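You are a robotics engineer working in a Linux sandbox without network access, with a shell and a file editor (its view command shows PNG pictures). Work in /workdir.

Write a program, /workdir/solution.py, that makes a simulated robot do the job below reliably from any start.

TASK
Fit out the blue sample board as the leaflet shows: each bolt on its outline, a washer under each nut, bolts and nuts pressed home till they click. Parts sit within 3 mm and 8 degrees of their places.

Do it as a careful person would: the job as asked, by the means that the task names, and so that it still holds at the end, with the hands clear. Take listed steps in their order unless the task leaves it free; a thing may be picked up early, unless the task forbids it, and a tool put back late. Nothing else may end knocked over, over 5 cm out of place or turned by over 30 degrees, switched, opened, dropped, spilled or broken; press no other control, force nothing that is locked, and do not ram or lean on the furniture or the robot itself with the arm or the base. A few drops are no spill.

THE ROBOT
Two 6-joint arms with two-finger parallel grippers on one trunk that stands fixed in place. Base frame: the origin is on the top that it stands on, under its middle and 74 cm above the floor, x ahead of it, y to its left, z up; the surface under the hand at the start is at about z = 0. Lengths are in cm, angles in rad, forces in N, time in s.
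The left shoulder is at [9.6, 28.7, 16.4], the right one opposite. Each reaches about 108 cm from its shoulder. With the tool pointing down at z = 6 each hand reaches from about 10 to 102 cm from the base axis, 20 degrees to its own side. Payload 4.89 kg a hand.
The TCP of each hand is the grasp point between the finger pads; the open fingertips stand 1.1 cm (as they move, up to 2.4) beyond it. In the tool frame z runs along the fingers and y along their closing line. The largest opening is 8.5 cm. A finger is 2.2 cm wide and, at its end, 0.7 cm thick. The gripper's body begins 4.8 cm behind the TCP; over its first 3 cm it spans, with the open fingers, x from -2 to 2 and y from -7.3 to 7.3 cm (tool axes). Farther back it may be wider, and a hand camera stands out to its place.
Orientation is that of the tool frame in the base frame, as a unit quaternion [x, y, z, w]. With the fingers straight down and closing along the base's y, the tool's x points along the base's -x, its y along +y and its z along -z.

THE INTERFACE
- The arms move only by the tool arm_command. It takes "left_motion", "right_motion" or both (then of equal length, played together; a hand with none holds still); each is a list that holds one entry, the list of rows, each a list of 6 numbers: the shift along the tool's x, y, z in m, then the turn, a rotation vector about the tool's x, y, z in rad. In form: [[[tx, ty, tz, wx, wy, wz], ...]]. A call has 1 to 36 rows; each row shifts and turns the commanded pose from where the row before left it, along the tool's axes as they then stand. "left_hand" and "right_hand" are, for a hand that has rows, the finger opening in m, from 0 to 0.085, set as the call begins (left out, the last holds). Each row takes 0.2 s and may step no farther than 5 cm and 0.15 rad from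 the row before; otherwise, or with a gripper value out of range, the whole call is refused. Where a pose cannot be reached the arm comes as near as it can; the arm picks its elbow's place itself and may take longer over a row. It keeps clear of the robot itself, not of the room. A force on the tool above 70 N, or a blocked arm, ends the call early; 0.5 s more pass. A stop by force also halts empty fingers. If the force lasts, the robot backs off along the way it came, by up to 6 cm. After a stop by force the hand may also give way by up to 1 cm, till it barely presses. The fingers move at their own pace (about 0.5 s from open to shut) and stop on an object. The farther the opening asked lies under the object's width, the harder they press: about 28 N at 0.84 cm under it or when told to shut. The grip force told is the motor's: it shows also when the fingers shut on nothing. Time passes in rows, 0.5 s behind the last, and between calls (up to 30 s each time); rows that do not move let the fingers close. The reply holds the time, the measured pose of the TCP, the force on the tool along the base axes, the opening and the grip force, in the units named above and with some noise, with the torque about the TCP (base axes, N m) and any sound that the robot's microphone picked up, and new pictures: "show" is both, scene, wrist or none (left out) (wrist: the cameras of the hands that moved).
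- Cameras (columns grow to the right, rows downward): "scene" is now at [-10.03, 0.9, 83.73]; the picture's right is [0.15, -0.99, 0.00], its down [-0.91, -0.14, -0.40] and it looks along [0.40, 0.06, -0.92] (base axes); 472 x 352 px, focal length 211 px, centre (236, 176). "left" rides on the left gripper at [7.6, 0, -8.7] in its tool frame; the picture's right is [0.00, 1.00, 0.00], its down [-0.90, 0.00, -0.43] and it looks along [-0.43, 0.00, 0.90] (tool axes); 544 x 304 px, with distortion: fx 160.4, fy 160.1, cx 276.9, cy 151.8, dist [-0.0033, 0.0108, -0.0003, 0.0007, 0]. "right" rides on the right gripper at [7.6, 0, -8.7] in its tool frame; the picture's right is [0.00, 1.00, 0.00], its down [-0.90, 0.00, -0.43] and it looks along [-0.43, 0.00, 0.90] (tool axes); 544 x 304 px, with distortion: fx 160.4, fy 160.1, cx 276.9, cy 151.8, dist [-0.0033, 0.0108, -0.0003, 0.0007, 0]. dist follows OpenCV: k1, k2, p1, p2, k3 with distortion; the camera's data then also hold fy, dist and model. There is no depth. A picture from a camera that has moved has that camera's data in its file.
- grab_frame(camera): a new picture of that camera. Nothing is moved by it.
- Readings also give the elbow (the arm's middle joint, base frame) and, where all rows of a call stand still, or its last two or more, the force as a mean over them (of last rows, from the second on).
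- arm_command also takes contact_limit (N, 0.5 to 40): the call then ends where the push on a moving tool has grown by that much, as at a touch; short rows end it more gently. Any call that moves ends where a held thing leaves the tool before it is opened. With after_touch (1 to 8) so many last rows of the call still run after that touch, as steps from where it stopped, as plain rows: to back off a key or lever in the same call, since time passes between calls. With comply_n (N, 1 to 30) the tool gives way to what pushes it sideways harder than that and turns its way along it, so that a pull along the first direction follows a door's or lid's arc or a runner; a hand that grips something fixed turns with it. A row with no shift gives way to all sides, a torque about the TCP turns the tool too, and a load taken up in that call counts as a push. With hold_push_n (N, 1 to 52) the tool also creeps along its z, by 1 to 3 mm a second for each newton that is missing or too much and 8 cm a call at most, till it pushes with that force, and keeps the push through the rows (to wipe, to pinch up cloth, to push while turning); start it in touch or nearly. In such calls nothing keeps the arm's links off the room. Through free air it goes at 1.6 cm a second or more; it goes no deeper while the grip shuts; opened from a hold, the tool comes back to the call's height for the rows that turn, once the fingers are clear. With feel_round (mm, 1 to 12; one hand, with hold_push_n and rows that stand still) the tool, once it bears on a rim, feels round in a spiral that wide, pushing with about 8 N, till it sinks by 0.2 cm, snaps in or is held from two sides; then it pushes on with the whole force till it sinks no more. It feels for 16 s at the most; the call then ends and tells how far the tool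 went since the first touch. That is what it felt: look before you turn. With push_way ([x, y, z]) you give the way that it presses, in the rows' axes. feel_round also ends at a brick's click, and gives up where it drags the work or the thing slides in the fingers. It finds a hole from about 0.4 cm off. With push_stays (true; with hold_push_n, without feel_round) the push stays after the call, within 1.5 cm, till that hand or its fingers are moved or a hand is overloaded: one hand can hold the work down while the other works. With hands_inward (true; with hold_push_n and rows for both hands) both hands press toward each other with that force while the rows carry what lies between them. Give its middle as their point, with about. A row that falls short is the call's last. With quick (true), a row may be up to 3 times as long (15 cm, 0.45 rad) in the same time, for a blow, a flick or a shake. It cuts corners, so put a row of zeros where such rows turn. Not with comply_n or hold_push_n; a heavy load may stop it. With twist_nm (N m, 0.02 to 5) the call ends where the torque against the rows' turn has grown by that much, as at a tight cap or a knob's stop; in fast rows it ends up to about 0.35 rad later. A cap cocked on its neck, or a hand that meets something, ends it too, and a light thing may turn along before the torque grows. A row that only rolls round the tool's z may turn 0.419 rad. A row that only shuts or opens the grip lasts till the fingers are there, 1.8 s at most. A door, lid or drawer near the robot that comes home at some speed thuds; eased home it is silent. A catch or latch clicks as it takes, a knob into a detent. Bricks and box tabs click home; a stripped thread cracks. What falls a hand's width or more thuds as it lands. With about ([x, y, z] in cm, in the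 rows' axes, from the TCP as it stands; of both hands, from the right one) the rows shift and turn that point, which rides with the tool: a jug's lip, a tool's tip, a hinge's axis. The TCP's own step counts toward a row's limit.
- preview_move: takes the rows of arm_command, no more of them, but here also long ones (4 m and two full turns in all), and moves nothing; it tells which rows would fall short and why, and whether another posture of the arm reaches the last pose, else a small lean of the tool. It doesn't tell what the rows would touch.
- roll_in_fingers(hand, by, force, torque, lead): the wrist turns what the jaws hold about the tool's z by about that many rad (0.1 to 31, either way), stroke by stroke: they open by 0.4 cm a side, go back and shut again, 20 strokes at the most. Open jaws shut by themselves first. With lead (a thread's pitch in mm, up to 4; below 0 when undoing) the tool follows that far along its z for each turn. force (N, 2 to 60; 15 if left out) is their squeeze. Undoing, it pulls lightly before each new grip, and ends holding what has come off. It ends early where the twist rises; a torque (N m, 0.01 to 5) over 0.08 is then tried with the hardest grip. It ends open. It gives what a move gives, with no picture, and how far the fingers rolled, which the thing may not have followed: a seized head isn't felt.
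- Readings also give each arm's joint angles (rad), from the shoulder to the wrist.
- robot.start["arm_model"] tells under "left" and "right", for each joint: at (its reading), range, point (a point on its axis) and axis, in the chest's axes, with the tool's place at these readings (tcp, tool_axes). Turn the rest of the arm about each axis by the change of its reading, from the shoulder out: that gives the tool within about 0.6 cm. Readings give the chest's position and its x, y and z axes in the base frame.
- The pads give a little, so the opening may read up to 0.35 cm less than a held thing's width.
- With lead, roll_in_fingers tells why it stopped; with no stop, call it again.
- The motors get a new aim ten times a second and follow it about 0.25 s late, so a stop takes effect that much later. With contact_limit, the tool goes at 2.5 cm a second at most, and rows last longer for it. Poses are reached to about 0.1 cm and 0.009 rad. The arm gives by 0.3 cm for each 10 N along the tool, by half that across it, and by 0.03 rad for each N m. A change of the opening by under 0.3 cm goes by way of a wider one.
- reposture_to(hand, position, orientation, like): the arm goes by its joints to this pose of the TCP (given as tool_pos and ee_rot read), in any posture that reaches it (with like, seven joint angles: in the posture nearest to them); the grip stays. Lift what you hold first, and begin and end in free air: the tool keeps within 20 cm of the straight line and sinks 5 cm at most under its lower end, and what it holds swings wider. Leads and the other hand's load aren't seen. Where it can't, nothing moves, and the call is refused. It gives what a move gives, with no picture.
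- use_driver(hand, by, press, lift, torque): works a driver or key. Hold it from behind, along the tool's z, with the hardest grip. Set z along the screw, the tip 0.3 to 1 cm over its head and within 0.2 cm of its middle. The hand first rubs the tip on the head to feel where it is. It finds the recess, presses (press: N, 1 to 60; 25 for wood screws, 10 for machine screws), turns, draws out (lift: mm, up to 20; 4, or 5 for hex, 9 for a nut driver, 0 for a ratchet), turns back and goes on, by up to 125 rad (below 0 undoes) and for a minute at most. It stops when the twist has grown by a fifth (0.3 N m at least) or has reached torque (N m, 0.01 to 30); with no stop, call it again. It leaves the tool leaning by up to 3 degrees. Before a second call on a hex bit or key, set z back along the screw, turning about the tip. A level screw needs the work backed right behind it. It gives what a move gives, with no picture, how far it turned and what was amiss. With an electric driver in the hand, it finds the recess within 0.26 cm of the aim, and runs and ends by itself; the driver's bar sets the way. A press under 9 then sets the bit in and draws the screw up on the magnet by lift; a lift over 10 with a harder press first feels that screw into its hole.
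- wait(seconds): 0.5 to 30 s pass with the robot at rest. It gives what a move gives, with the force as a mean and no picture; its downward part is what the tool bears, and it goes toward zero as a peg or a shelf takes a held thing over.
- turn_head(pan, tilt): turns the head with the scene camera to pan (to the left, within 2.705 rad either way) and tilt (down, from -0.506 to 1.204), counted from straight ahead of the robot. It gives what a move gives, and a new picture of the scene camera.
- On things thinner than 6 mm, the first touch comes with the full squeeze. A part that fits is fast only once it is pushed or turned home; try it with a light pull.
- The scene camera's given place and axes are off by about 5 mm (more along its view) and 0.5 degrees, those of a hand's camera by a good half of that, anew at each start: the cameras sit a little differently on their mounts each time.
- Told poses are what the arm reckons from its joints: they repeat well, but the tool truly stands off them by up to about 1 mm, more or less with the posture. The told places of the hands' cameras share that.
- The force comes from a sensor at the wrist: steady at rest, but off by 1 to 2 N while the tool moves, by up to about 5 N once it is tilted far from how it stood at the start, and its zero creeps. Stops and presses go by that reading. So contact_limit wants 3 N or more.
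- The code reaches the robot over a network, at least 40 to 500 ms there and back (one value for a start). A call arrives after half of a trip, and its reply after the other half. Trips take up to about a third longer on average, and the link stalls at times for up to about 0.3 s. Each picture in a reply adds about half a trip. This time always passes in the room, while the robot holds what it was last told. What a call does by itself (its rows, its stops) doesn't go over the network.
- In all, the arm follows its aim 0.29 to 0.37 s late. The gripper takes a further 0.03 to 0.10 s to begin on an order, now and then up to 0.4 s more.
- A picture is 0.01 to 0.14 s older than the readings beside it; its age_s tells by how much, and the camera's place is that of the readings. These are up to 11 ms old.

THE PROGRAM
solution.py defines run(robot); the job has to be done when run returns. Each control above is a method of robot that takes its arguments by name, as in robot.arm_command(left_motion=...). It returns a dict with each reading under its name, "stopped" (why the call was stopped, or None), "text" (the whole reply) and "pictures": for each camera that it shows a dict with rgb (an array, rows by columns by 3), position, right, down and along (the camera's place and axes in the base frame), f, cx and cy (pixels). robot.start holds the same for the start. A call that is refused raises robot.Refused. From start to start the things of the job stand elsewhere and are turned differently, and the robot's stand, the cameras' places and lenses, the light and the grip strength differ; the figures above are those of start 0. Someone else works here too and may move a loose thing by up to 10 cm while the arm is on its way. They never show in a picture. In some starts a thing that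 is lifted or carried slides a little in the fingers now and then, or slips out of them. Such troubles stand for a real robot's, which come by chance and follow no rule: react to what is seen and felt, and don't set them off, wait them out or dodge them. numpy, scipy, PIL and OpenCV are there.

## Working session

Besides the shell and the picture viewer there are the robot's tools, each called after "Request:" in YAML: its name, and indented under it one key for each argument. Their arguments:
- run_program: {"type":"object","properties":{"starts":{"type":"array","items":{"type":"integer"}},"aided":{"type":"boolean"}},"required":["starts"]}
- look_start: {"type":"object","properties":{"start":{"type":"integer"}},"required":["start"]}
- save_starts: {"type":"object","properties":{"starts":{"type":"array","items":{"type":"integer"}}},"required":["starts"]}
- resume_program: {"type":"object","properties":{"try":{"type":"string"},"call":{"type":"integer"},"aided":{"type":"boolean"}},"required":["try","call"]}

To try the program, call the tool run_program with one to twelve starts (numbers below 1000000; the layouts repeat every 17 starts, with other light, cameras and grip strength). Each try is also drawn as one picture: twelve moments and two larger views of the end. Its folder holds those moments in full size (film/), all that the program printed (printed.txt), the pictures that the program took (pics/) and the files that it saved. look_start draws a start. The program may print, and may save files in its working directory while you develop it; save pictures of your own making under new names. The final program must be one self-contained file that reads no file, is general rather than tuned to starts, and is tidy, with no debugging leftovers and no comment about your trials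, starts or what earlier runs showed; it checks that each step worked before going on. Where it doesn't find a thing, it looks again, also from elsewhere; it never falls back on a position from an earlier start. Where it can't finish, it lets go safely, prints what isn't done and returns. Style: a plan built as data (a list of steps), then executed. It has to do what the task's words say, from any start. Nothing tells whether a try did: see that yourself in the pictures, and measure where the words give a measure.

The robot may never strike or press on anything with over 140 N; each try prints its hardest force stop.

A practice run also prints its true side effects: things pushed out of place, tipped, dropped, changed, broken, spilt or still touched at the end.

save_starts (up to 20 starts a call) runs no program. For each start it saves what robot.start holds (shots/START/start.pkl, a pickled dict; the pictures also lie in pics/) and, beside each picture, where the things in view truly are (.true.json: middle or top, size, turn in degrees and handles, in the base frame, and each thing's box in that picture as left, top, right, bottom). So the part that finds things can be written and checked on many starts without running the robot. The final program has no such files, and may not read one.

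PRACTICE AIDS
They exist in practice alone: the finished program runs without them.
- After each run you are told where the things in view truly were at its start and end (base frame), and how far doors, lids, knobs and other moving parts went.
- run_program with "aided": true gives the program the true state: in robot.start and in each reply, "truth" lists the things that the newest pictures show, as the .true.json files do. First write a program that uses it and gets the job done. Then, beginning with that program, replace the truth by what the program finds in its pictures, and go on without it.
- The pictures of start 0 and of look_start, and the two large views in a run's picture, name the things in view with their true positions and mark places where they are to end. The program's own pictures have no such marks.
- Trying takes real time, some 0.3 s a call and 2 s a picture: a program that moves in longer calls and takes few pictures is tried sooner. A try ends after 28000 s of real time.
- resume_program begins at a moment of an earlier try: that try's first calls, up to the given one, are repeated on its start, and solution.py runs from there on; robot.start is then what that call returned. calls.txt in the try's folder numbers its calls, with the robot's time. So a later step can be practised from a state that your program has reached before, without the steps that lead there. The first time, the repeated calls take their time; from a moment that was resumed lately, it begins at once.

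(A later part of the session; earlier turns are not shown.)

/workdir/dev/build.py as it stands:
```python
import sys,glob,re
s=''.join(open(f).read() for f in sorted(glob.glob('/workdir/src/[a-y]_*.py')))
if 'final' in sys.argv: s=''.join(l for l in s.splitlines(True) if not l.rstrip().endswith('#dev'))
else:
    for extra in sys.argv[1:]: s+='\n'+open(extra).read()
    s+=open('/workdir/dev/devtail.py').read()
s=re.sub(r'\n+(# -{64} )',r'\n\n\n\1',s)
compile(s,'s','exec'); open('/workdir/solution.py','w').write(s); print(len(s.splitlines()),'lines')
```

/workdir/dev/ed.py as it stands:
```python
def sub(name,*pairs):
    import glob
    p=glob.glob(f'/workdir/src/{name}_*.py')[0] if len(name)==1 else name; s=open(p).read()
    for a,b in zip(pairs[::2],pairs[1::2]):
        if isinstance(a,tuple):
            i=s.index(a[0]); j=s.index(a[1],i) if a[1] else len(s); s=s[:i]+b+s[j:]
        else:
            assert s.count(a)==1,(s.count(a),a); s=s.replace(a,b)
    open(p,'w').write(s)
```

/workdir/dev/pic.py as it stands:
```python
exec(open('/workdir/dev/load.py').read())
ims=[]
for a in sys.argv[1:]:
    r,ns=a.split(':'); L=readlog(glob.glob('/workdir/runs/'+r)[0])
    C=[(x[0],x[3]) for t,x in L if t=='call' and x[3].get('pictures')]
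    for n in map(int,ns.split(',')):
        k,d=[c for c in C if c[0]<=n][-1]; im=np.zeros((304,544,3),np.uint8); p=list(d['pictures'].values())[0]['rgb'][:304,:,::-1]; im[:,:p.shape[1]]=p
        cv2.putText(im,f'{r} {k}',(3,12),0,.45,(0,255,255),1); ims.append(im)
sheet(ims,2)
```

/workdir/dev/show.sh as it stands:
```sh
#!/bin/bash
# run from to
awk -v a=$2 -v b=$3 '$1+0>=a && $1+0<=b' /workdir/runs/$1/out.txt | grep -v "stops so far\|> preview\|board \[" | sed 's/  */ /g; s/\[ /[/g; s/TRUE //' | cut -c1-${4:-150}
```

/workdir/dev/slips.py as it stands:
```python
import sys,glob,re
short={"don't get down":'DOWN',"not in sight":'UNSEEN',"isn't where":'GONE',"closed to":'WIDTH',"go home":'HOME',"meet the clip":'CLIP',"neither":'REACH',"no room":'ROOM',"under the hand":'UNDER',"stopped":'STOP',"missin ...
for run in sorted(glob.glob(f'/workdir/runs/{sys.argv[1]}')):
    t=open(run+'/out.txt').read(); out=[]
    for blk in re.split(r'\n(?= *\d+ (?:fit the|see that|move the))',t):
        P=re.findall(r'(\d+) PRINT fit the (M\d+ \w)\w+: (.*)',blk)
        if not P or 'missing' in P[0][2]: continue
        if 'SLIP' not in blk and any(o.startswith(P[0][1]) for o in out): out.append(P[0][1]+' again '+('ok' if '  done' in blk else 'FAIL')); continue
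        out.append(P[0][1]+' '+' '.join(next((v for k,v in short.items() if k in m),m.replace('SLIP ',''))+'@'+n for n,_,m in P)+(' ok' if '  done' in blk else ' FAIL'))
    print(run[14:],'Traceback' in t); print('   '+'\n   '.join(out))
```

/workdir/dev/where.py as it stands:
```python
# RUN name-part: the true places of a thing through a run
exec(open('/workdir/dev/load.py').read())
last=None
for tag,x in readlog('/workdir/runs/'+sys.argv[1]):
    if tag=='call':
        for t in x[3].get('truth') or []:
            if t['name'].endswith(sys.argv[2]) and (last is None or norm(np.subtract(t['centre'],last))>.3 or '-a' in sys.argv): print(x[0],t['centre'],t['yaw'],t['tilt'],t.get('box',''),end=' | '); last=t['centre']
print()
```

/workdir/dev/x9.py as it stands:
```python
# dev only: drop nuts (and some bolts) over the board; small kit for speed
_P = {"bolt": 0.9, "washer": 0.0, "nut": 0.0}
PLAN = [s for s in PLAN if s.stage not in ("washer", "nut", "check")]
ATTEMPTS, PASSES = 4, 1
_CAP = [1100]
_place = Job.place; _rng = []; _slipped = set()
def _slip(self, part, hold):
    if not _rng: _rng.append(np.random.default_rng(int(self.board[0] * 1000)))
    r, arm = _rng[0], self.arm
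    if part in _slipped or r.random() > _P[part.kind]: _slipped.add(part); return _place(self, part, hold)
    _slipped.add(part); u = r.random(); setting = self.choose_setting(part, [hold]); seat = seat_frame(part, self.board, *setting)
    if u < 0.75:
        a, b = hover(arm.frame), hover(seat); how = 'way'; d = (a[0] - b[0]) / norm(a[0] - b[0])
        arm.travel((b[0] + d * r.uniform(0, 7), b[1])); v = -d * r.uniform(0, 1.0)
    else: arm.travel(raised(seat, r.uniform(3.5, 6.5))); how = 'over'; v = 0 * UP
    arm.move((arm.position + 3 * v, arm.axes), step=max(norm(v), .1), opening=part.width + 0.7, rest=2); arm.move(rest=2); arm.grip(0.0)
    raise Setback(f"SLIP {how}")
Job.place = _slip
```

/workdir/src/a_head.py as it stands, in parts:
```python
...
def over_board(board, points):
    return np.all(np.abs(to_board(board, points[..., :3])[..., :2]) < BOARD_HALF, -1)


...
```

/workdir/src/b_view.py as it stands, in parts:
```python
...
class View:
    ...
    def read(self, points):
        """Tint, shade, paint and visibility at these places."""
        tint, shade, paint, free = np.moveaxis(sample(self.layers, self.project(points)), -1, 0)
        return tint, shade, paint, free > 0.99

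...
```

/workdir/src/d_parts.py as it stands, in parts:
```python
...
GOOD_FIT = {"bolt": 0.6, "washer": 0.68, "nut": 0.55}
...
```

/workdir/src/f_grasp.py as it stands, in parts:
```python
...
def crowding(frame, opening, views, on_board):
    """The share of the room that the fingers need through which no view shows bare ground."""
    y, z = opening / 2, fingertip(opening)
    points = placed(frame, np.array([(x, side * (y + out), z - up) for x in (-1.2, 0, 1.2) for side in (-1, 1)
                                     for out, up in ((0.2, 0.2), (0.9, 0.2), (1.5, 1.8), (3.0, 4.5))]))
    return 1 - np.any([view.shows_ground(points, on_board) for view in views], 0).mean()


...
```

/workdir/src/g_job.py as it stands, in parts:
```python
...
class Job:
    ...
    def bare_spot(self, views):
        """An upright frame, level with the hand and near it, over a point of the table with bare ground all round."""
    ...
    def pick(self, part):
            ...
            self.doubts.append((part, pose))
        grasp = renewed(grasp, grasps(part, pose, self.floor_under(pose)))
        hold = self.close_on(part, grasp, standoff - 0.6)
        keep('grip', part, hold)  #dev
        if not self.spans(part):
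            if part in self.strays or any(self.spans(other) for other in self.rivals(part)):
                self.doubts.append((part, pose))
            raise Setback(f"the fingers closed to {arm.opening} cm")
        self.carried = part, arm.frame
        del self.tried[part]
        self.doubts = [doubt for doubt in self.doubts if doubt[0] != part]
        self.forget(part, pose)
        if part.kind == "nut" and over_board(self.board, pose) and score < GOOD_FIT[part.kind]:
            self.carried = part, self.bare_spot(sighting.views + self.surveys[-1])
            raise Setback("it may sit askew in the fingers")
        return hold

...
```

Request:
run_program:
  starts: [121,127,130,131,132,133]
  aided: true

```text
start 121: the program crashed; ended at 524 s after 316 calls; force stops 0; side effects: none; picture: runs/027_start121/film.png
truly, at the start (base frame, cm): blue sample board middle [20.8, 3.8, 2.7], turned 94.0 degrees; size ten washer middle [35.8, -34.2, 2.7], turned -82.0 degrees; size twelve washer middle [34.6, -24.7, 2.7], turned -82.0 degrees; size sixteen washer middle [36.5, -39.0, 2.8], turned -82.0 degrees; size twenty washer middle [34.0, -19.9, 2.8], turned -82.0 degrees; size twenty-four washer middle [35.2, -29.5, 2.8], turned -82.0 degrees; size ten nut middle [42.9, -25.5, 0.4], turned 58.0 degrees; size ten bolt middle [30.8, 40.4, 2.3], turned -92.0 degrees; size twelve bolt middle [41.8, 36.2, 0.8], turned -63.0 degrees; size sixteen nut middle [2.2, -15.2, 0.7], turned 174.0 degrees; size sixteen bolt middle [28.8, 50.6, 1.0], turned 143.0 degrees; size twenty nut middle [0.8, -29.6, 0.8], turned 175.0 degrees; size twenty bolt middle [38.3, 7.2, 1.3], turned 48.0 degrees; size twenty-four nut middle [22.5, -24.6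, 1.0], turned 42.0 degrees; size twenty-four bolt middle [21.1, 29.3, 1.7], turned 26.0 degrees; leaflet middle [56.4, 3.0, 13.3], turned -90.0 degrees
truly, at the end (base frame, cm): blue sample board middle [20.7, 3.7, 2.7], turned 94.0 degrees; size ten washer middle [35.8, -34.2, 2.7], turned -82.0 degrees; size twelve washer middle [34.6, -24.7, 2.7], turned -82.0 degrees; size sixteen washer middle [36.5, -39.0, 2.8], turned -82.0 degrees; size twenty washer middle [34.0, -19.9, 2.8], turned -82.0 degrees; size twenty-four washer middle [35.2, -29.5, 2.8], turned -82.0 degrees; size ten nut middle [42.9, -25.5, 0.4], turned 58.0 degrees; size ten bolt middle [30.8, 40.4, 2.3], turned -92.0 degrees; size twelve nut middle [22.1, -38.4, 0.5], turned 170.0 degrees; size twelve bolt middle [41.8, 36.2, 0.8], turned -63.0 degrees; size sixteen nut middle [2.2, -15.2, 0.7], turned 174.0 degrees; size sixteen bolt middle [19.4, 7.2, 3.1], turned -86.0 degrees; size twenty nut middle [0.8, -29.6, 0.8], turned 175.0 degrees; size twenty bolt middle [17.1, 9.3, 4.0], turned -86.0 degrees; size twenty-four nut middle [22.5, -24.6, 1.0], turned 42.0 degrees; size twenty-four bolt middle [16.0, 15.5, 4.4], turned 94.0 degrees
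Traceback (most recent call last):
  File "solution.py", line 1742, in run
    try: _run(_Proxy(robot))
         ~~~~^^^^^^^^^^^^^^^
  File "solution.py", line 1679, in run
    pending = [step for step in pending if not attempt(job, step)]
                                               ~~~~~~~^^^^^^^^^^^
  File "solution.py", line 1663, in attempt
    step.action(job, *step.arguments)
    ~~~~~~~~~~~^^^^^^^^^^^^^^^^^^^^^^
  File "solution.py", line 1588, in fit
    self.place(part, self.pick(part))
                     ~~~~~~~~~^^^^^^
  File "solution.py", line 1391, in pick
    sighting, grasp = self.find_grasp(part)
                      ~~~~~~~~~~~~~~~^^^^^^
  File "solution.py", line 1376, in find_grasp
    if sighting.score > GOOD_FIT[part.kind] and self.make_room(part, pose, sighting.views):
                                                ~~~~~~~~~~~~~~^^^^^^^^^^^^^^^^^^^^^^^^^^^^
  File "solution.py", line 1238, in make_room
    if self.lift_out(part, pose, lying_handles(part, pose), views):
       ~~~~~~~~~~~~~^^^^^^^^^^^^^^^^^^^^^^^^^^^^^^^^^^^^^^^^^^^^^^
  File "solution.py", line 1220, in lift_out
    grasp = self.choose_grasp(part, clutches(handles), place, views)
  File "solution.py", line 1358, in choose_grasp
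    trace('      grasp', arm.side, round(cost(grasp), 2), arm.polar(grasp.frame), round(grasp.opening, 2), grasp.hold[0], len(out_of_reach), round(intrusion(*grasp[:2], self.board, blocks), 2))  #dev
                                                                                                           ~~~~~~~~~~^^^
TypeError: 'NoneType' object is not subscriptable

start 127: the program ran to its end; ended at 1331 s after 822 calls; force stops 0; side effects: none; picture: runs/027_start127/film.png
truly, at the start (base frame, cm): blue sample board middle [31.9, 2.5, 2.7], turned -91.0 degrees; size ten washer middle [37.4, -35.6, 2.7], turned -83.0 degrees; size twelve washer middle [36.2, -26.0, 2.7], turned -83.0 degrees; size sixteen washer middle [38.0, -40.3, 2.8], turned -83.0 degrees; size twenty washer middle [35.5, -21.3, 2.8], turned -83.0 degrees; size twenty-four washer middle [36.8, -30.8, 2.8], turned -83.0 degrees; size ten bolt middle [34.0, 39.9, 2.3], turned -92.0 degrees; size twelve bolt middle [45.6, 18.1, 0.8], turned 7.0 degrees; size sixteen nut middle [9.3, -21.2, 0.7], turned 105.0 degrees; size sixteen bolt middle [45.1, 48.6, 1.0], turned -62.0 degrees; size twenty nut middle [57.6, -29.6, 0.8], turned -134.0 degrees; size twenty bolt middle [24.5, 35.2, 1.3], turned 14.0 degrees; size twenty-four nut middle [19.0, -36.9, 1.0], turned -106.0 degrees; size twenty-four bolt middle [47.2, 36.0, 1.7], turned -52.0 degrees; leaflet middle [59.9, -1.2, 13.3], turned -92.0 degrees; washer board middle [36.8, -30.8, 1.6], turned -83.0 degrees
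truly, at the end (base frame, cm): blue sample board middle [31.9, 2.5, 2.7], turned -91.0 degrees; size twenty washer middle [35.5, -21.3, 2.8], turned -83.0 degrees; size twenty-four washer middle [36.8, -30.8, 2.8], turned -83.0 degrees; size ten nut middle [17.4, -5.1, 0.4], turned -28.0 degrees; size ten bolt middle [34.0, 15.2, 3.3], turned 89.0 degrees; size twelve nut middle [26.5, -39.9, 0.5], turned 146.0 degrees; size twelve bolt middle [34.2, 9.0, 3.4], turned 89.0 degrees; size sixteen nut middle [9.3, -21.2, 0.7], turned 105.0 degrees; size sixteen bolt middle [34.5, 2.8, 3.7], turned -91.0 degrees; size twenty nut middle [57.6, -29.6, 0.8], turned -134.0 degrees; size twenty bolt middle [35.0, -3.4, 4.0], turned -91.0 degrees; size twenty-four nut middle [19.0, -36.9, 1.0], turned -106.0 degrees; size twenty-four bolt middle [35.5, -9.6, 4.4], turned -91.0 degrees; leaflet middle [59.9, -1.2, 13.3], turned -92.0 degrees; washer board middle [36.8, -30.8, 1.6], turned -83.0 degrees; bolt rest middle [34.5, 36.3, 2.2], turned -90.0 degrees

start 130: the program crashed; ended at 1014 s after 622 calls; force stops 0; side effects: none; picture: runs/027_start130/film.png
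truly, at the start (base frame, cm): blue sample board middle [21.2, 2.7, 2.7], turned 81.0 degrees; size ten washer middle [39.3, -35.8, 2.7], turned -90.0 degrees; size twelve washer middle [39.3, -26.2, 2.7], turned -90.0 degrees; size sixteen washer middle [39.3, -40.6, 2.8], turned -90.0 degrees; size twenty washer middle [39.2, -21.4, 2.8], turned -90.0 degrees; size twenty-four washer middle [39.3, -31.0, 2.8], turned -90.0 degrees; size ten bolt middle [35.1, 40.3, 2.3], turned -94.0 degrees; size twelve nut middle [36.5, -3.0, 0.5], turned -66.0 degrees; size twelve bolt middle [39.5, 30.9, 0.9], turned -173.0 degrees; size sixteen bolt middle [42.1, 18.5, 1.0], turned 166.0 degrees; size twenty nut middle [49.2, -26.9, 0.8], turned 114.0 degrees; size twenty bolt middle [25.2, 32.5, 1.3], turned -174.0 degrees; size twenty-four nut middle [25.6, -39.3, 1.0], turned -85.0 degrees; size twenty-four bolt middle [46.7, 40.0, 1.7], turned -71.0 degrees; leaflet middle [61.4, 3.0, 13.3], turned -90.0 degrees; washer board middle [39.3, -31.0, 1.6], turned -90.0 degrees
truly, at the end (base frame, cm): blue sample board middle [21.1, 2.6, 2.7], turned 81.0 degrees; size ten washer middle [39.3, -35.8, 2.7], turned -90.0 degrees; size twelve washer middle [39.3, -26.2, 2.7], turned -90.0 degrees; size twenty washer middle [39.2, -21.4, 2.8], turned -90.0 degrees; size twenty-four washer middle [39.3, -31.0, 2.8], turned -90.0 degrees; size ten bolt middle [34.7, 40.3, 2.3], turned -96.0 degrees; size twelve bolt middle [19.1, 0.0, 2.9], turned 84.0 degrees; size sixteen nut middle [28.5, -25.5, 0.7], turned 22.0 degrees; size sixteen bolt middle [18.5, 2.7, 3.7], turned 81.0 degrees; size twenty nut middle [49.2, -26.9, 0.8], turned 114.0 degrees; size twenty bolt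 middle [19.1, 6.4, 3.4], turned -102.0 degrees; size twenty-four nut middle [25.6, -39.3, 1.0], turned -85.0 degrees; size twenty-four bolt middle [19.2, 15.1, 4.4], turned 81.0 degrees; bolt rest middle [34.2, 35.1, 2.2], turned -96.0 degrees
Traceback (most recent call last):
  File "solution.py", line 1742, in run
    try: _run(_Proxy(robot))
         ~~~~^^^^^^^^^^^^^^^
  File "solution.py", line 1679, in run
    pending = [step for step in pending if not attempt(job, step)]
                                               ~~~~~~~^^^^^^^^^^^
  File "solution.py", line 1663, in attempt
    step.action(job, *step.arguments)
    ~~~~~~~~~~~^^^^^^^^^^^^^^^^^^^^^^
  File "solution.py", line 1588, in fit
    self.place(part, self.pick(part))
                     ~~~~~~~~~^^^^^^
  File "solution.py", line 1391, in pick
    sighting, grasp = self.find_grasp(part)
                      ~~~~~~~~~~~~~~~^^^^^^
  File "solution.py", line 1376, in find_grasp
    if sighting.score > GOOD_FIT[part.kind] and self.make_room(part, pose, sighting.views):
                                                ~~~~~~~~~~~~~~^^^^^^^^^^^^^^^^^^^^^^^^^^^^
  File "solution.py", line 1238, in make_room
    if self.lift_out(part, pose, lying_handles(part, pose), views):
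       ~~~~~~~~~~~~~^^^^^^^^^^^^^^^^^^^^^^^^^^^^^^^^^^^^^^^^^^^^^^
  File "solution.py", line 1220, in lift_out
    grasp = self.choose_grasp(part, clutches(handles), place, views)
  File "solution.py", line 1358, in choose_grasp
    trace('      grasp', arm.side, round(cost(grasp), 2), arm.polar(grasp.frame), round(grasp.opening, 2), grasp.hold[0], len(out_of_reach), round(intrusion(*grasp[:2], self.board, blocks), 2))  #dev
                                                                                                           ~~~~~~~~~~^^^
TypeError: 'NoneType' object is not subscriptable

start 131: the program crashed; ended at 373 s after 204 calls; force stops 0; side effects: none; picture: runs/027_start131/film.png
truly, at the start (base frame, cm): blue sample board middle [20.1, 7.7, 2.7], turned -90.0 degrees; size ten washer middle [39.0, -23.3, 2.7], turned -89.0 degrees; size twelve washer middle [38.8, -13.7, 2.7], turned -89.0 degrees; size twenty washer middle [38.7, -8.9, 2.8], turned -89.0 degrees; size twenty-four washer middle [38.9, -18.5, 2.8], turned -89.0 degrees; size ten bolt middle [33.6, 48.6, 2.3], turned -81.0 degrees; size twelve bolt middle [42.1, 44.6, 0.8], turned -73.0 degrees; size sixteen nut middle [55.1, -29.0, 0.7], turned 26.0 degrees; size twenty nut middle [42.6, -43.4, 0.8], turned -146.0 degrees; size twenty bolt middle [35.9, 33.8, 3.1], turned -81.0 degrees; size twenty-four nut middle [22.6, -18.4, 1.0], turned -142.0 degrees; size twenty-four bolt middle [21.9, 40.7, 1.7], turned -16.0 degrees; leaflet middle [54.7, -1.4, 13.3], turned -94.0 degrees; washer board middle [38.9, -18.5, 1.6], turned -89.0 degrees; bolt rest middle [34.4, 43.4, 2.2], turned -81.0 degrees
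truly, at the end (base frame, cm): blue sample board middle [20.1, 7.6, 2.7], turned -90.0 degrees; size ten washer middle [38.9, -23.3, 2.7], turned -89.0 degrees; size twelve washer middle [38.7, -13.7, 2.7], turned -89.0 degrees; size sixteen washer middle [38.9, -28.1, 2.8], turned -89.0 degrees; size twenty washer middle [38.6, -8.9, 2.8], turned -89.0 degrees; size twenty-four washer middle [38.8, -18.5, 2.8], turned -89.0 degrees; size ten nut middle [14.3, -19.5, 0.4], turned -64.0 degrees; size ten bolt middle [33.6, 48.6, 2.3], turned -81.0 degrees; size twelve bolt middle [42.1, 44.6, 0.8], turned -73.0 degrees; size sixteen nut middle [55.1, -29.0, 0.7], turned 26.0 degrees; size sixteen bolt middle [20.2, 51.4, 1.0], turned 82.0 degrees; size twenty nut middle [42.6, -43.4, 0.8], turned -146.0 degrees; size twenty bolt middle [26.2, 4.4, 3.4], turned -85.0 degrees; size twenty-four nut middle [22.6, -18.4, 1.0], turned -142.0 degrees; size twenty-four bolt middle [23.9, -4.5, 4.4], turned -89.0 degrees; washer board middle [38.7, -18.5, 1.6], turned -89.0 degrees
Traceback (most recent call last):
  File "solution.py", line 1742, in run
    try: _run(_Proxy(robot))
         ~~~~^^^^^^^^^^^^^^^
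  File "solution.py", line 1679, in run
    pending = [step for step in pending if not attempt(job, step)]
                                               ~~~~~~~^^^^^^^^^^^
  File "solution.py", line 1663, in attempt
    step.action(job, *step.arguments)
    ~~~~~~~~~~~^^^^^^^^^^^^^^^^^^^^^^
  File "solution.py", line 1588, in fit
    self.place(part, self.pick(part))
                     ~~~~~~~~~^^^^^^
  File "solution.py", line 1391, in pick
    sighting, grasp = self.find_grasp(part)
                      ~~~~~~~~~~~~~~~^^^^^^
  File "solution.py", line 1376, in find_grasp
    if sighting.score > GOOD_FIT[part.kind] and self.make_room(part, pose, sighting.views):
                                                ~~~~~~~~~~~~~~^^^^^^^^^^^^^^^^^^^^^^^^^^^^
  File "solution.py", line 1238, in make_room
    if self.lift_out(part, pose, lying_handles(part, pose), views):
       ~~~~~~~~~~~~~^^^^^^^^^^^^^^^^^^^^^^^^^^^^^^^^^^^^^^^^^^^^^^
  File "solution.py", line 1220, in lift_out
    grasp = self.choose_grasp(part, clutches(handles), place, views)
  File "solution.py", line 1358, in choose_grasp
    trace('      grasp', arm.side, round(cost(grasp), 2), arm.polar(grasp.frame), round(grasp.opening, 2), grasp.hold[0], len(out_of_reach), round(intrusion(*grasp[:2], self.board, blocks), 2))  #dev
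                                                                                                           ~~~~~~~~~~^^^
TypeError: 'NoneType' object is not subscriptable

start 132: the program crashed; ended at 668 s after 362 calls; force stops 0; side effects: none; picture: runs/027_start132/film.png
truly, at the start (base frame, cm): blue sample board middle [32.4, 3.2, 2.7], turned -89.0 degrees; size ten washer middle [38.8, -34.0, 2.7], turned -87.0 degrees; size twelve washer middle [38.3, -24.4, 2.7], turned -87.0 degrees; size sixteen washer middle [39.0, -38.8, 2.8], turned -87.0 degrees; size twenty washer middle [38.1, -19.6, 2.8], turned -87.0 degrees; size twenty-four washer middle [38.6, -29.2, 2.8], turned -87.0 degrees; size ten nut middle [49.5, -47.9, 0.4], turned -173.0 degrees; size ten bolt middle [35.7, 40.0, 2.3], turned -91.0 degrees; size twelve nut middle [45.6, -3.9, 0.5], turned 28.0 degrees; size twelve bolt middle [43.4, 44.4, 0.8], turned -168.0 degrees; size sixteen bolt middle [26.1, 47.3, 1.0], turned 138.0 degrees; size twenty nut middle [11.5, -21.1, 0.8], turned -138.0 degrees; size twenty bolt middle [25.3, 25.7, 1.3], turned -152.0 degrees; size twenty-four nut middle [28.8, -26.9, 1.0], turned -41.0 degrees; size twenty-four bolt middle [23.6, 37.2, 1.7], turned 80.0 degrees; leaflet middle [61.4, 3.0, 13.3], turned -90.0 degrees
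truly, at the end (base frame, cm): blue sample board middle [32.4, 3.2, 2.7], turned -89.0 degrees; size ten washer middle [38.8, -34.0, 2.7], turned -87.0 degrees; size twelve washer middle [38.3, -24.4, 2.7], turned -87.0 degrees; size sixteen washer middle [39.0, -38.8, 2.8], turned -87.0 degrees; size twenty washer middle [38.1, -19.6, 2.8], turned -87.0 degrees; size twenty-four washer middle [38.6, -29.2, 2.8], turned -87.0 degrees; size ten nut middle [49.5, -47.9, 0.4], turned -173.0 degrees; size ten bolt middle [35.7, 40.0, 2.3], turned -91.0 degrees; size twelve nut middle [45.6, -3.9, 0.5], turned 28.0 degrees; size twelve bolt middle [36.0, 14.0, 2.9], turned -6.0 degrees; size sixteen bolt middle [35.0, 3.5, 3.7], turned 91.0 degrees; size twenty nut middle [11.5, -21.1, 0.8], turned -138.0 degrees; size twenty bolt middle [35.7, -2.7, 4.0], turned -89.0 degrees; size twenty-four nut middle [28.8, -26.9, 1.0], turned -41.0 degrees; size twenty-four bolt middle [36.4, -8.9, 4.4], turned -89.0 degrees; washer board middle [38.6, -29.2, 1.6], turned -87.0 degrees
Traceback (most recent call last):
  File "solution.py", line 1742, in run
    try: _run(_Proxy(robot))
         ~~~~^^^^^^^^^^^^^^^
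  File "solution.py", line 1679, in run
    pending = [step for step in pending if not attempt(job, step)]
                                               ~~~~~~~^^^^^^^^^^^
  File "solution.py", line 1663, in attempt
    step.action(job, *step.arguments)
    ~~~~~~~~~~~^^^^^^^^^^^^^^^^^^^^^^
  File "solution.py", line 1588, in fit
    self.place(part, self.pick(part))
                     ~~~~~~~~~^^^^^^
  File "solution.py", line 1391, in pick
    sighting, grasp = self.find_grasp(part)
                      ~~~~~~~~~~~~~~~^^^^^^
  File "solution.py", line 1376, in find_grasp
    if sighting.score > GOOD_FIT[part.kind] and self.make_room(part, pose, sighting.views):
                                                ~~~~~~~~~~~~~~^^^^^^^^^^^^^^^^^^^^^^^^^^^^
  File "solution.py", line 1238, in make_room
    if self.lift_out(part, pose, lying_handles(part, pose), views):
       ~~~~~~~~~~~~~^^^^^^^^^^^^^^^^^^^^^^^^^^^^^^^^^^^^^^^^^^^^^^
  File "solution.py", line 1220, in lift_out
    grasp = self.choose_grasp(part, clutches(handles), place, views)
  File "solution.py", line 1358, in choose_grasp
    trace('      grasp', arm.side, round(cost(grasp), 2), arm.polar(grasp.frame), round(grasp.opening, 2), grasp.hold[0], len(out_of_reach), round(intrusion(*grasp[:2], self.board, blocks), 2))  #dev
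                                                                                                           ~~~~~~~~~~^^^
TypeError: 'NoneType' object is not subscriptable

start 133: the program ran to its end; ended at 977 s after 577 calls; force stops 0; side effects: none; picture: runs/027_start133/film.png
truly, at the start (base frame, cm): blue sample board middle [28.3, -1.3, 2.7], turned -92.0 degrees; size ten washer middle [35.3, -39.8, 2.7], turned -88.0 degrees; size twelve washer middle [35.1, -30.2, 2.7], turned -88.0 degrees; size sixteen washer middle [35.4, -44.6, 2.8], turned -88.0 degrees; size twenty washer middle [34.9, -25.4, 2.8], turned -88.0 degrees; size twenty-four washer middle [35.2, -35.0, 2.8], turned -88.0 degrees; size ten nut middle [32.8, -54.5, 0.4], turned 57.0 degrees; size ten bolt middle [31.6, 34.8, 2.3], turned -89.0 degrees; size twelve nut middle [42.3, -14.5, 0.5], turned -158.0 degrees; size twelve bolt middle [16.4, 25.1, 0.8], turned 127.0 degrees; size sixteen nut middle [28.1, -25.9, 0.7], turned 121.0 degrees; size sixteen bolt middle [41.9, 33.9, 1.0], turned -49.0 degrees; size twenty nut middle [21.5, -25.0, 0.8], turned 170.0 degrees; size twenty bolt middle [11.9, 0.9, 1.3], turned 28.0 degrees; size twenty-four bolt middle [22.0, 45.4, 1.7], turned 26.0 degrees; leaflet middle [56.4, -2.0, 13.3], turned -90.0 degrees
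truly, at the end (base frame, cm): blue sample board middle [27.3, -4.2, 2.7], turned -93.0 degrees; size ten washer middle [35.3, -39.8, 2.7], turned -88.0 degrees; size twelve washer middle [35.1, -30.2, 2.7], turned -88.0 degrees; size sixteen washer middle [35.4, -44.6, 2.8], turned -88.0 degrees; size twenty washer middle [34.9, -25.4, 2.8], turned -88.0 degrees; size twenty-four washer middle [35.2, -35.0, 2.8], turned -88.0 degrees; size ten bolt middle [29.8, 8.4, 3.3], turned -92.0 degrees; size twelve nut middle [42.3, -14.5, 0.5], turned -158.0 degrees; size twelve bolt middle [29.8, 2.3, 3.5], turned -92.0 degrees; size sixteen nut middle [28.1, -25.9, 0.7], turned 121.0 degrees; size sixteen bolt middle [29.9, -4.0, 3.7], turned -93.0 degrees; size twenty nut middle [21.5, -25.0, 0.8], turned 170.0 degrees; size twenty bolt middle [30.3, -10.2, 4.0], turned -92.0 degrees; size twenty-four nut middle [18.1, -37.9, 1.0], turned 121.0 degrees; size twenty-four bolt middle [30.6, -16.4, 4.4], turned -93.0 degrees; leaflet middle [56.4, -2.0, 13.3], turned -90.0 degrees
```

```bash
cd /workdir && sed -i 's/round(grasp.opening, 2), grasp.hold\[0\], len/round(grasp.opening, 2), grasp.hold and grasp.hold[0], len/' src/g_job.py; python3 dev/slips.py '027*'; python3 dev/where.py 027_start133 'sample board' | head -20;  bash dev/show.sh 027_start130 170 420 150 | grep -v "press " | head -50
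```

```text
027_start121 True
   M24 b way@89 ok
   M20 b way@188 ok
   M16 b way@294 FAIL
027_start127 False
   M20 b way@130 ok
   M16 b over@234 ok
   M12 b way@336 ok
   M10 b way@437 DOWN@472 DOWN@506 WIDTH@576 FAIL
027_start130 True
   M24 b way@85 ok
   M20 b way@193 CLIP@253 CLIP@320 CLIP@387 FAIL
   M16 b way@427 ok
   M12 b DOWN@505 DOWN@528 way@591 FAIL
027_start131 True
   M24 b way@95 ok
   M20 b way@182 FAIL
027_start132 True
   M20 b way@131 ok
   M16 b way@250 ok
   M12 b way@340 FAIL
027_start133 False
   M24 b way@116 ok
   M20 b way@215 ok
   M16 b over@317 ok
   M12 b way@415 ok
   M10 b STOP@499 ok
1 [28.3, -1.3, 2.7] -92.0 0  | 8 [28.0, -2.3, 2.7] -92.0 0  | 9 [27.3, -4.2, 2.7] -93.0 0  | 
 170 grasp right -0.56 [1.14 75.61 2.77 0.5 -0.11 -0. ] 3.1 [0. 0. 1.28] 0 -11.1
 176 candidate 0.71 0.71 rival 0.48 [25.23 32.37 1.28 4.74 0.06] err [0.13 0.03 -0.02] yaw -4 tilt 30
 179 grasp right -0.65 [1.14 75.57 2.56 0.46 -0.06 0. ] 3.1 [0. 0. 1.28] 0 -11.33
 182 exact 0.67 [25.22 32.35 1.28 4.76 0.06] err [0.15 0.02 -0.02] yaw -3 tilt 30
 187 grip 1.94 miss [-0.01 0.04 0.08] F [0.3 -0.4 0.9] False
 193 PRINT fit the M20 bolt: SLIP way
 194 LOST M20 bolt [18.87 8.32 11.56] 0.0
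 209 candidate 0.81 0.81 rival 0.47 [19.07 6.07 3.55 2.88 0.05] err [-0.05 -0.08 0.15] yaw -179 tilt 150
 212 grasp right 0.4 [1.04 48. 4.83 1.85 0.05 -0. ] 3.1 [0. 0. 1.28] 0 -0.44
 218 candidate 0.78 0.78 rival 0.46 [19. 6.09 3. 2.89 -0.11] err [0.02 -0.09 -0.4 ] yaw -179 tilt 150
 221 grasp right 1.19 [1.03 48. 4.66 1.86 -0.11 0. ] 3.1 [0. 0. 1.67] 0 -0.24
 224 exact 0.46 [19.01 6.07 2.99 2.89 -0.1 ] err [0. -0.07 -0.41] yaw -178 tilt 150
 228 grip 1.94 miss [0.03 0.05 0.02] F [-0.3 -0.4 0.8] False
 238 over seat [0.02 -0.36 3.38] yaw -186.0 tilt 148 F [0.1 0.2 -2.1]
 241 slide -0.16 0.07 -0.1
 242 slide 0.06 0.09 0.3
 243 slide 0.16 0.01 0.2
 244 slide 0.25 0.05 0.1
 245 slide 0.37 0.06 0.3
 246 slide 0.48 0.01 -0.0
 248 slide -0.13 -0.44 -0.4
 249 slide 0.04 -0.49 0.0
 250 slide 0.18 -0.46 0.0
 251 slide 0.25 -0.4 -0.2
 252 slide 0.37 -0.52 0.2
 253 slide 0.46 -0.46 -0.1
 253 PRINT fit the M20 bolt: its head doesn't meet the clip
 261 LOST M20 bolt [19.18 6.01 4.69] 1.94
 276 candidate 0.79 0.79 rival 0.43 [19.05 6.12 3.4 2.89 0.02] err [-0.04 -0.03 -0. ] yaw -177 tilt 150
 279 grasp right 0.58 [1.04 48.04 4.68 1.86 0.02 0. ] 2.5 [0. 0. 1.28] 0 -0.46
 285 candidate 0.76 0.76 rival 0.44 [18.96 6.08 2.85 2.88 -0.1 ] err [0.03 0.03 -0.55] yaw -178 tilt 150
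 288 grasp right 1.7 [1.03 47.98 4.65 1.84 -0.1 0. ] 3.1 [0. 0. 1.81] 0 -0.21
 291 exact 0.45 [18.98 6.09 2.88 2.88 -0.09] err [0.02 0.02 -0.52] yaw -178 tilt 150
 297 grip 1.94 miss [0.06 0.03 0.05] F [0.1 0.7 0.5] False
 305 over seat [0.02 -0.36 3.38] yaw -185.0 tilt 149 F [0.4 0. -1.7]
 308 slide -0.15 0.03 -0.1
 309 slide 0.03 0.08 -0.2
 310 slide 0.14 0.04 0.3
 311 slide 0.24 0.04 0.3
 312 slide 0.43 0.02 0.5
 313 slide 0.54 0.07 0.3
 315 slide -0.18 -0.47 0.2
 316 slide 0.0 -0.55 0.1
 317 slide 0.11 -0.51 0.5
 318 slide 0.23 -0.52 0.7
 319 slide 0.34 -0.49 0.6
 320 slide 0.44 -0.56 0.6
 320 PRINT fit the M20 bolt: its head doesn't meet the clip
 328 LOST M20 bolt [19.17 6.07 4.73] 1.94
 343 candidate 0.80 0.80 rival 0.45 [19.04 6.12 3.5 2.89 0.05] err [-0.03 -0.03 0.1 ] yaw -177 tilt 150
```

```bash
cd /workdir && bash dev/show.sh 027_start130 484 592 150 | grep -v "press " | head -34; python3 dev/pic.py 027_start130:501,524 027_start127:468,572
```

```text
 485 done 1 seat [-0.02 -0.02 0.02] yaw 0.0 tilt 12
 485 fit the M12 bolt
 485 candidate 0.84 0.84 rival 0.71 [39.57 30.82 0.8 4.84 0.06] err [0.09 0.06 -0.1 ] yaw 0 tilt 11
 488 grasp right 0.85 [0.97 78.98 2.56 0.73 -0.06 -0. ] 1.7 [0. 0. 1.77] 0 -11.83
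 494 candidate 0.81 0.81 rival 0.59 [39.53 30.8 0.81 4.84 0.06] err [0.1 0.02 -0.09] yaw 0 tilt 11
 497 grasp right 1.01 [0.97 78.94 2.56 0.73 -0.06 -0. ] 2.3 [0. 0. 1.76] 0 -11.73
 500 exact 0.75 [39.56 30.8 0.85 4.84 0.07] err [0.1 0.05 -0.05] yaw 0 tilt 11
 505 PRINT fit the M12 bolt: the fingers don't get down beside it
 510 candidate 0.84 0.84 rival 0.71 [39.57 30.82 0.8 4.84 0.06] err [0.02 0.27 -0. ] yaw 0 tilt 23
 513 grasp right 2.3 [0.96 78.65 2.78 0.75 -0.06 -0.2 ] 1.7 [-0.62 0. 2.07] 0 -11.45
 519 candidate 0.80 0.80 rival 0.61 [39.36 30.78 0.8 4.86 0.06] err [0.03 0.06 -0. ] yaw 2 tilt 23
 522 grasp right 3.3 [0.98 78.62 2.82 0.74 -0.06 0.2 ] 1.7 [0. 0. 2.06] 0 -11.49
 525 exact 0.76 [39.38 30.76 0.82 4.85 0.07] err [0.05 0.07 0.02] yaw 1 tilt 23
 528 PRINT fit the M12 bolt: the fingers don't get down beside it
 533 candidate 0.84 0.84 rival 0.71 [39.57 30.82 0.8 4.84 0.06] err [0.02 0.27 -0. ] yaw 0 tilt 30
 536 grasp right 3.28 [0.96 78.65 2.78 0.75 -0.06 -0.2 ] 1.7 [-0.62 0. 2.07] 0 -11.45
 542 candidate 0.80 0.80 rival 0.61 [39.26 30.76 0.8 4.86 0.06] err [0.03 -0.04 0. ] yaw 1 tilt 30
 545 grasp right 4.01 [0.96 78.48 2.78 0.76 -0.06 -0.2 ] 1.7 [-0.62 0. 2.06] 0 -11.31
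 551 eased [-0.4 -0.2 2.3] 0
 551 drag M12 bolt [0.98 79.36 3.69 -0.98 0. 0. ] [1. 0. -0.] [-0.07 0.01 0.09] [-0.4 -0.2 2.3]
 552 dragged [3.44 0.02 0.13] [-1.8 0.5 3.2]
 566 candidate 0.80 0.80 rival 0.67 [41.84 30.81 0.8 4.79 0.06] err [0.09 0.03 -0. ] yaw -3 tilt 30
 569 grasp right -0.05 [0.95 79.96 2.56 0.7 -0.06 0. ] 2.3 [0. 0. 1.76] 0 -12.3
 575 candidate 0.78 0.78 rival 0.56 [41.81 30.81 0.8 4.79 0.06] err [0.09 0. -0. ] yaw -3 tilt 30
 578 grasp right -0.66 [0.95 79.94 2.56 0.7 -0.06 -0. ] 2.3 [0. 0. 1.76] 0 -12.3
 581 exact 0.73 [41.81 30.78 0.8 4.79 0.06] err [0.12 0. -0. ] yaw -3 tilt 30
 585 grip 1.1 miss [0.01 -0.01 -0.04] F [-0.2 1. 0.7] False
 591 PRINT fit the M12 bolt: SLIP way
 592 LOST M12 bolt [19.72 -1.03 11.56] 0.0
```

View /workdir/v/a.png

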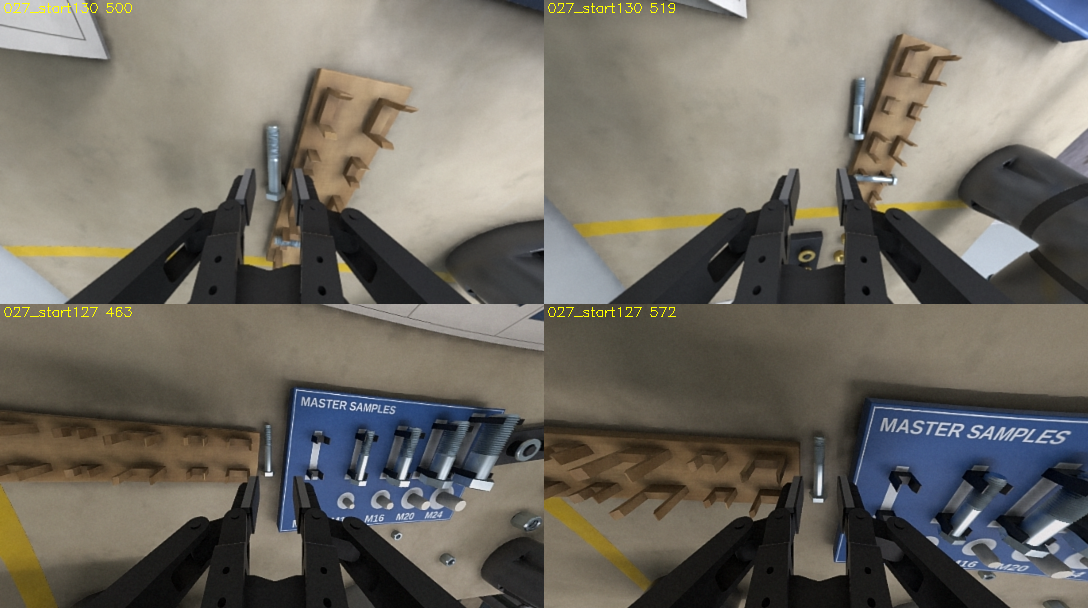

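```bash
cd /workdir && python3 - <<'E'
exec(open('dev/ed.py').read())
sub('g','''        self.carried = part, arm.frame
''','''        self.carried = part, self.bare_spot(sighting.views) if part in self.strays else arm.frame
''','''        if part.kind == "nut" and over_board(self.board, pose) and score < GOOD_FIT[part.kind]:
            self.carried = part, self.bare_spot(sighting.views + self.surveys[-1])
''','''        if part.kind != "washer" and over_board(self.board, pose) and score < GOOD_FIT[part.kind]:
''','''for view in views], 0).mean()
            return 100 * bare''','''for view in views + self.surveys[-1]], 0).mean()
            return 100 * bare''')
E
python3 dev/build.py final && python3 dev/lint.py; python3 dev/build.py dev/x9.py
```

```text
1648 lines
unused def run
undefined set()
1743 lines
```

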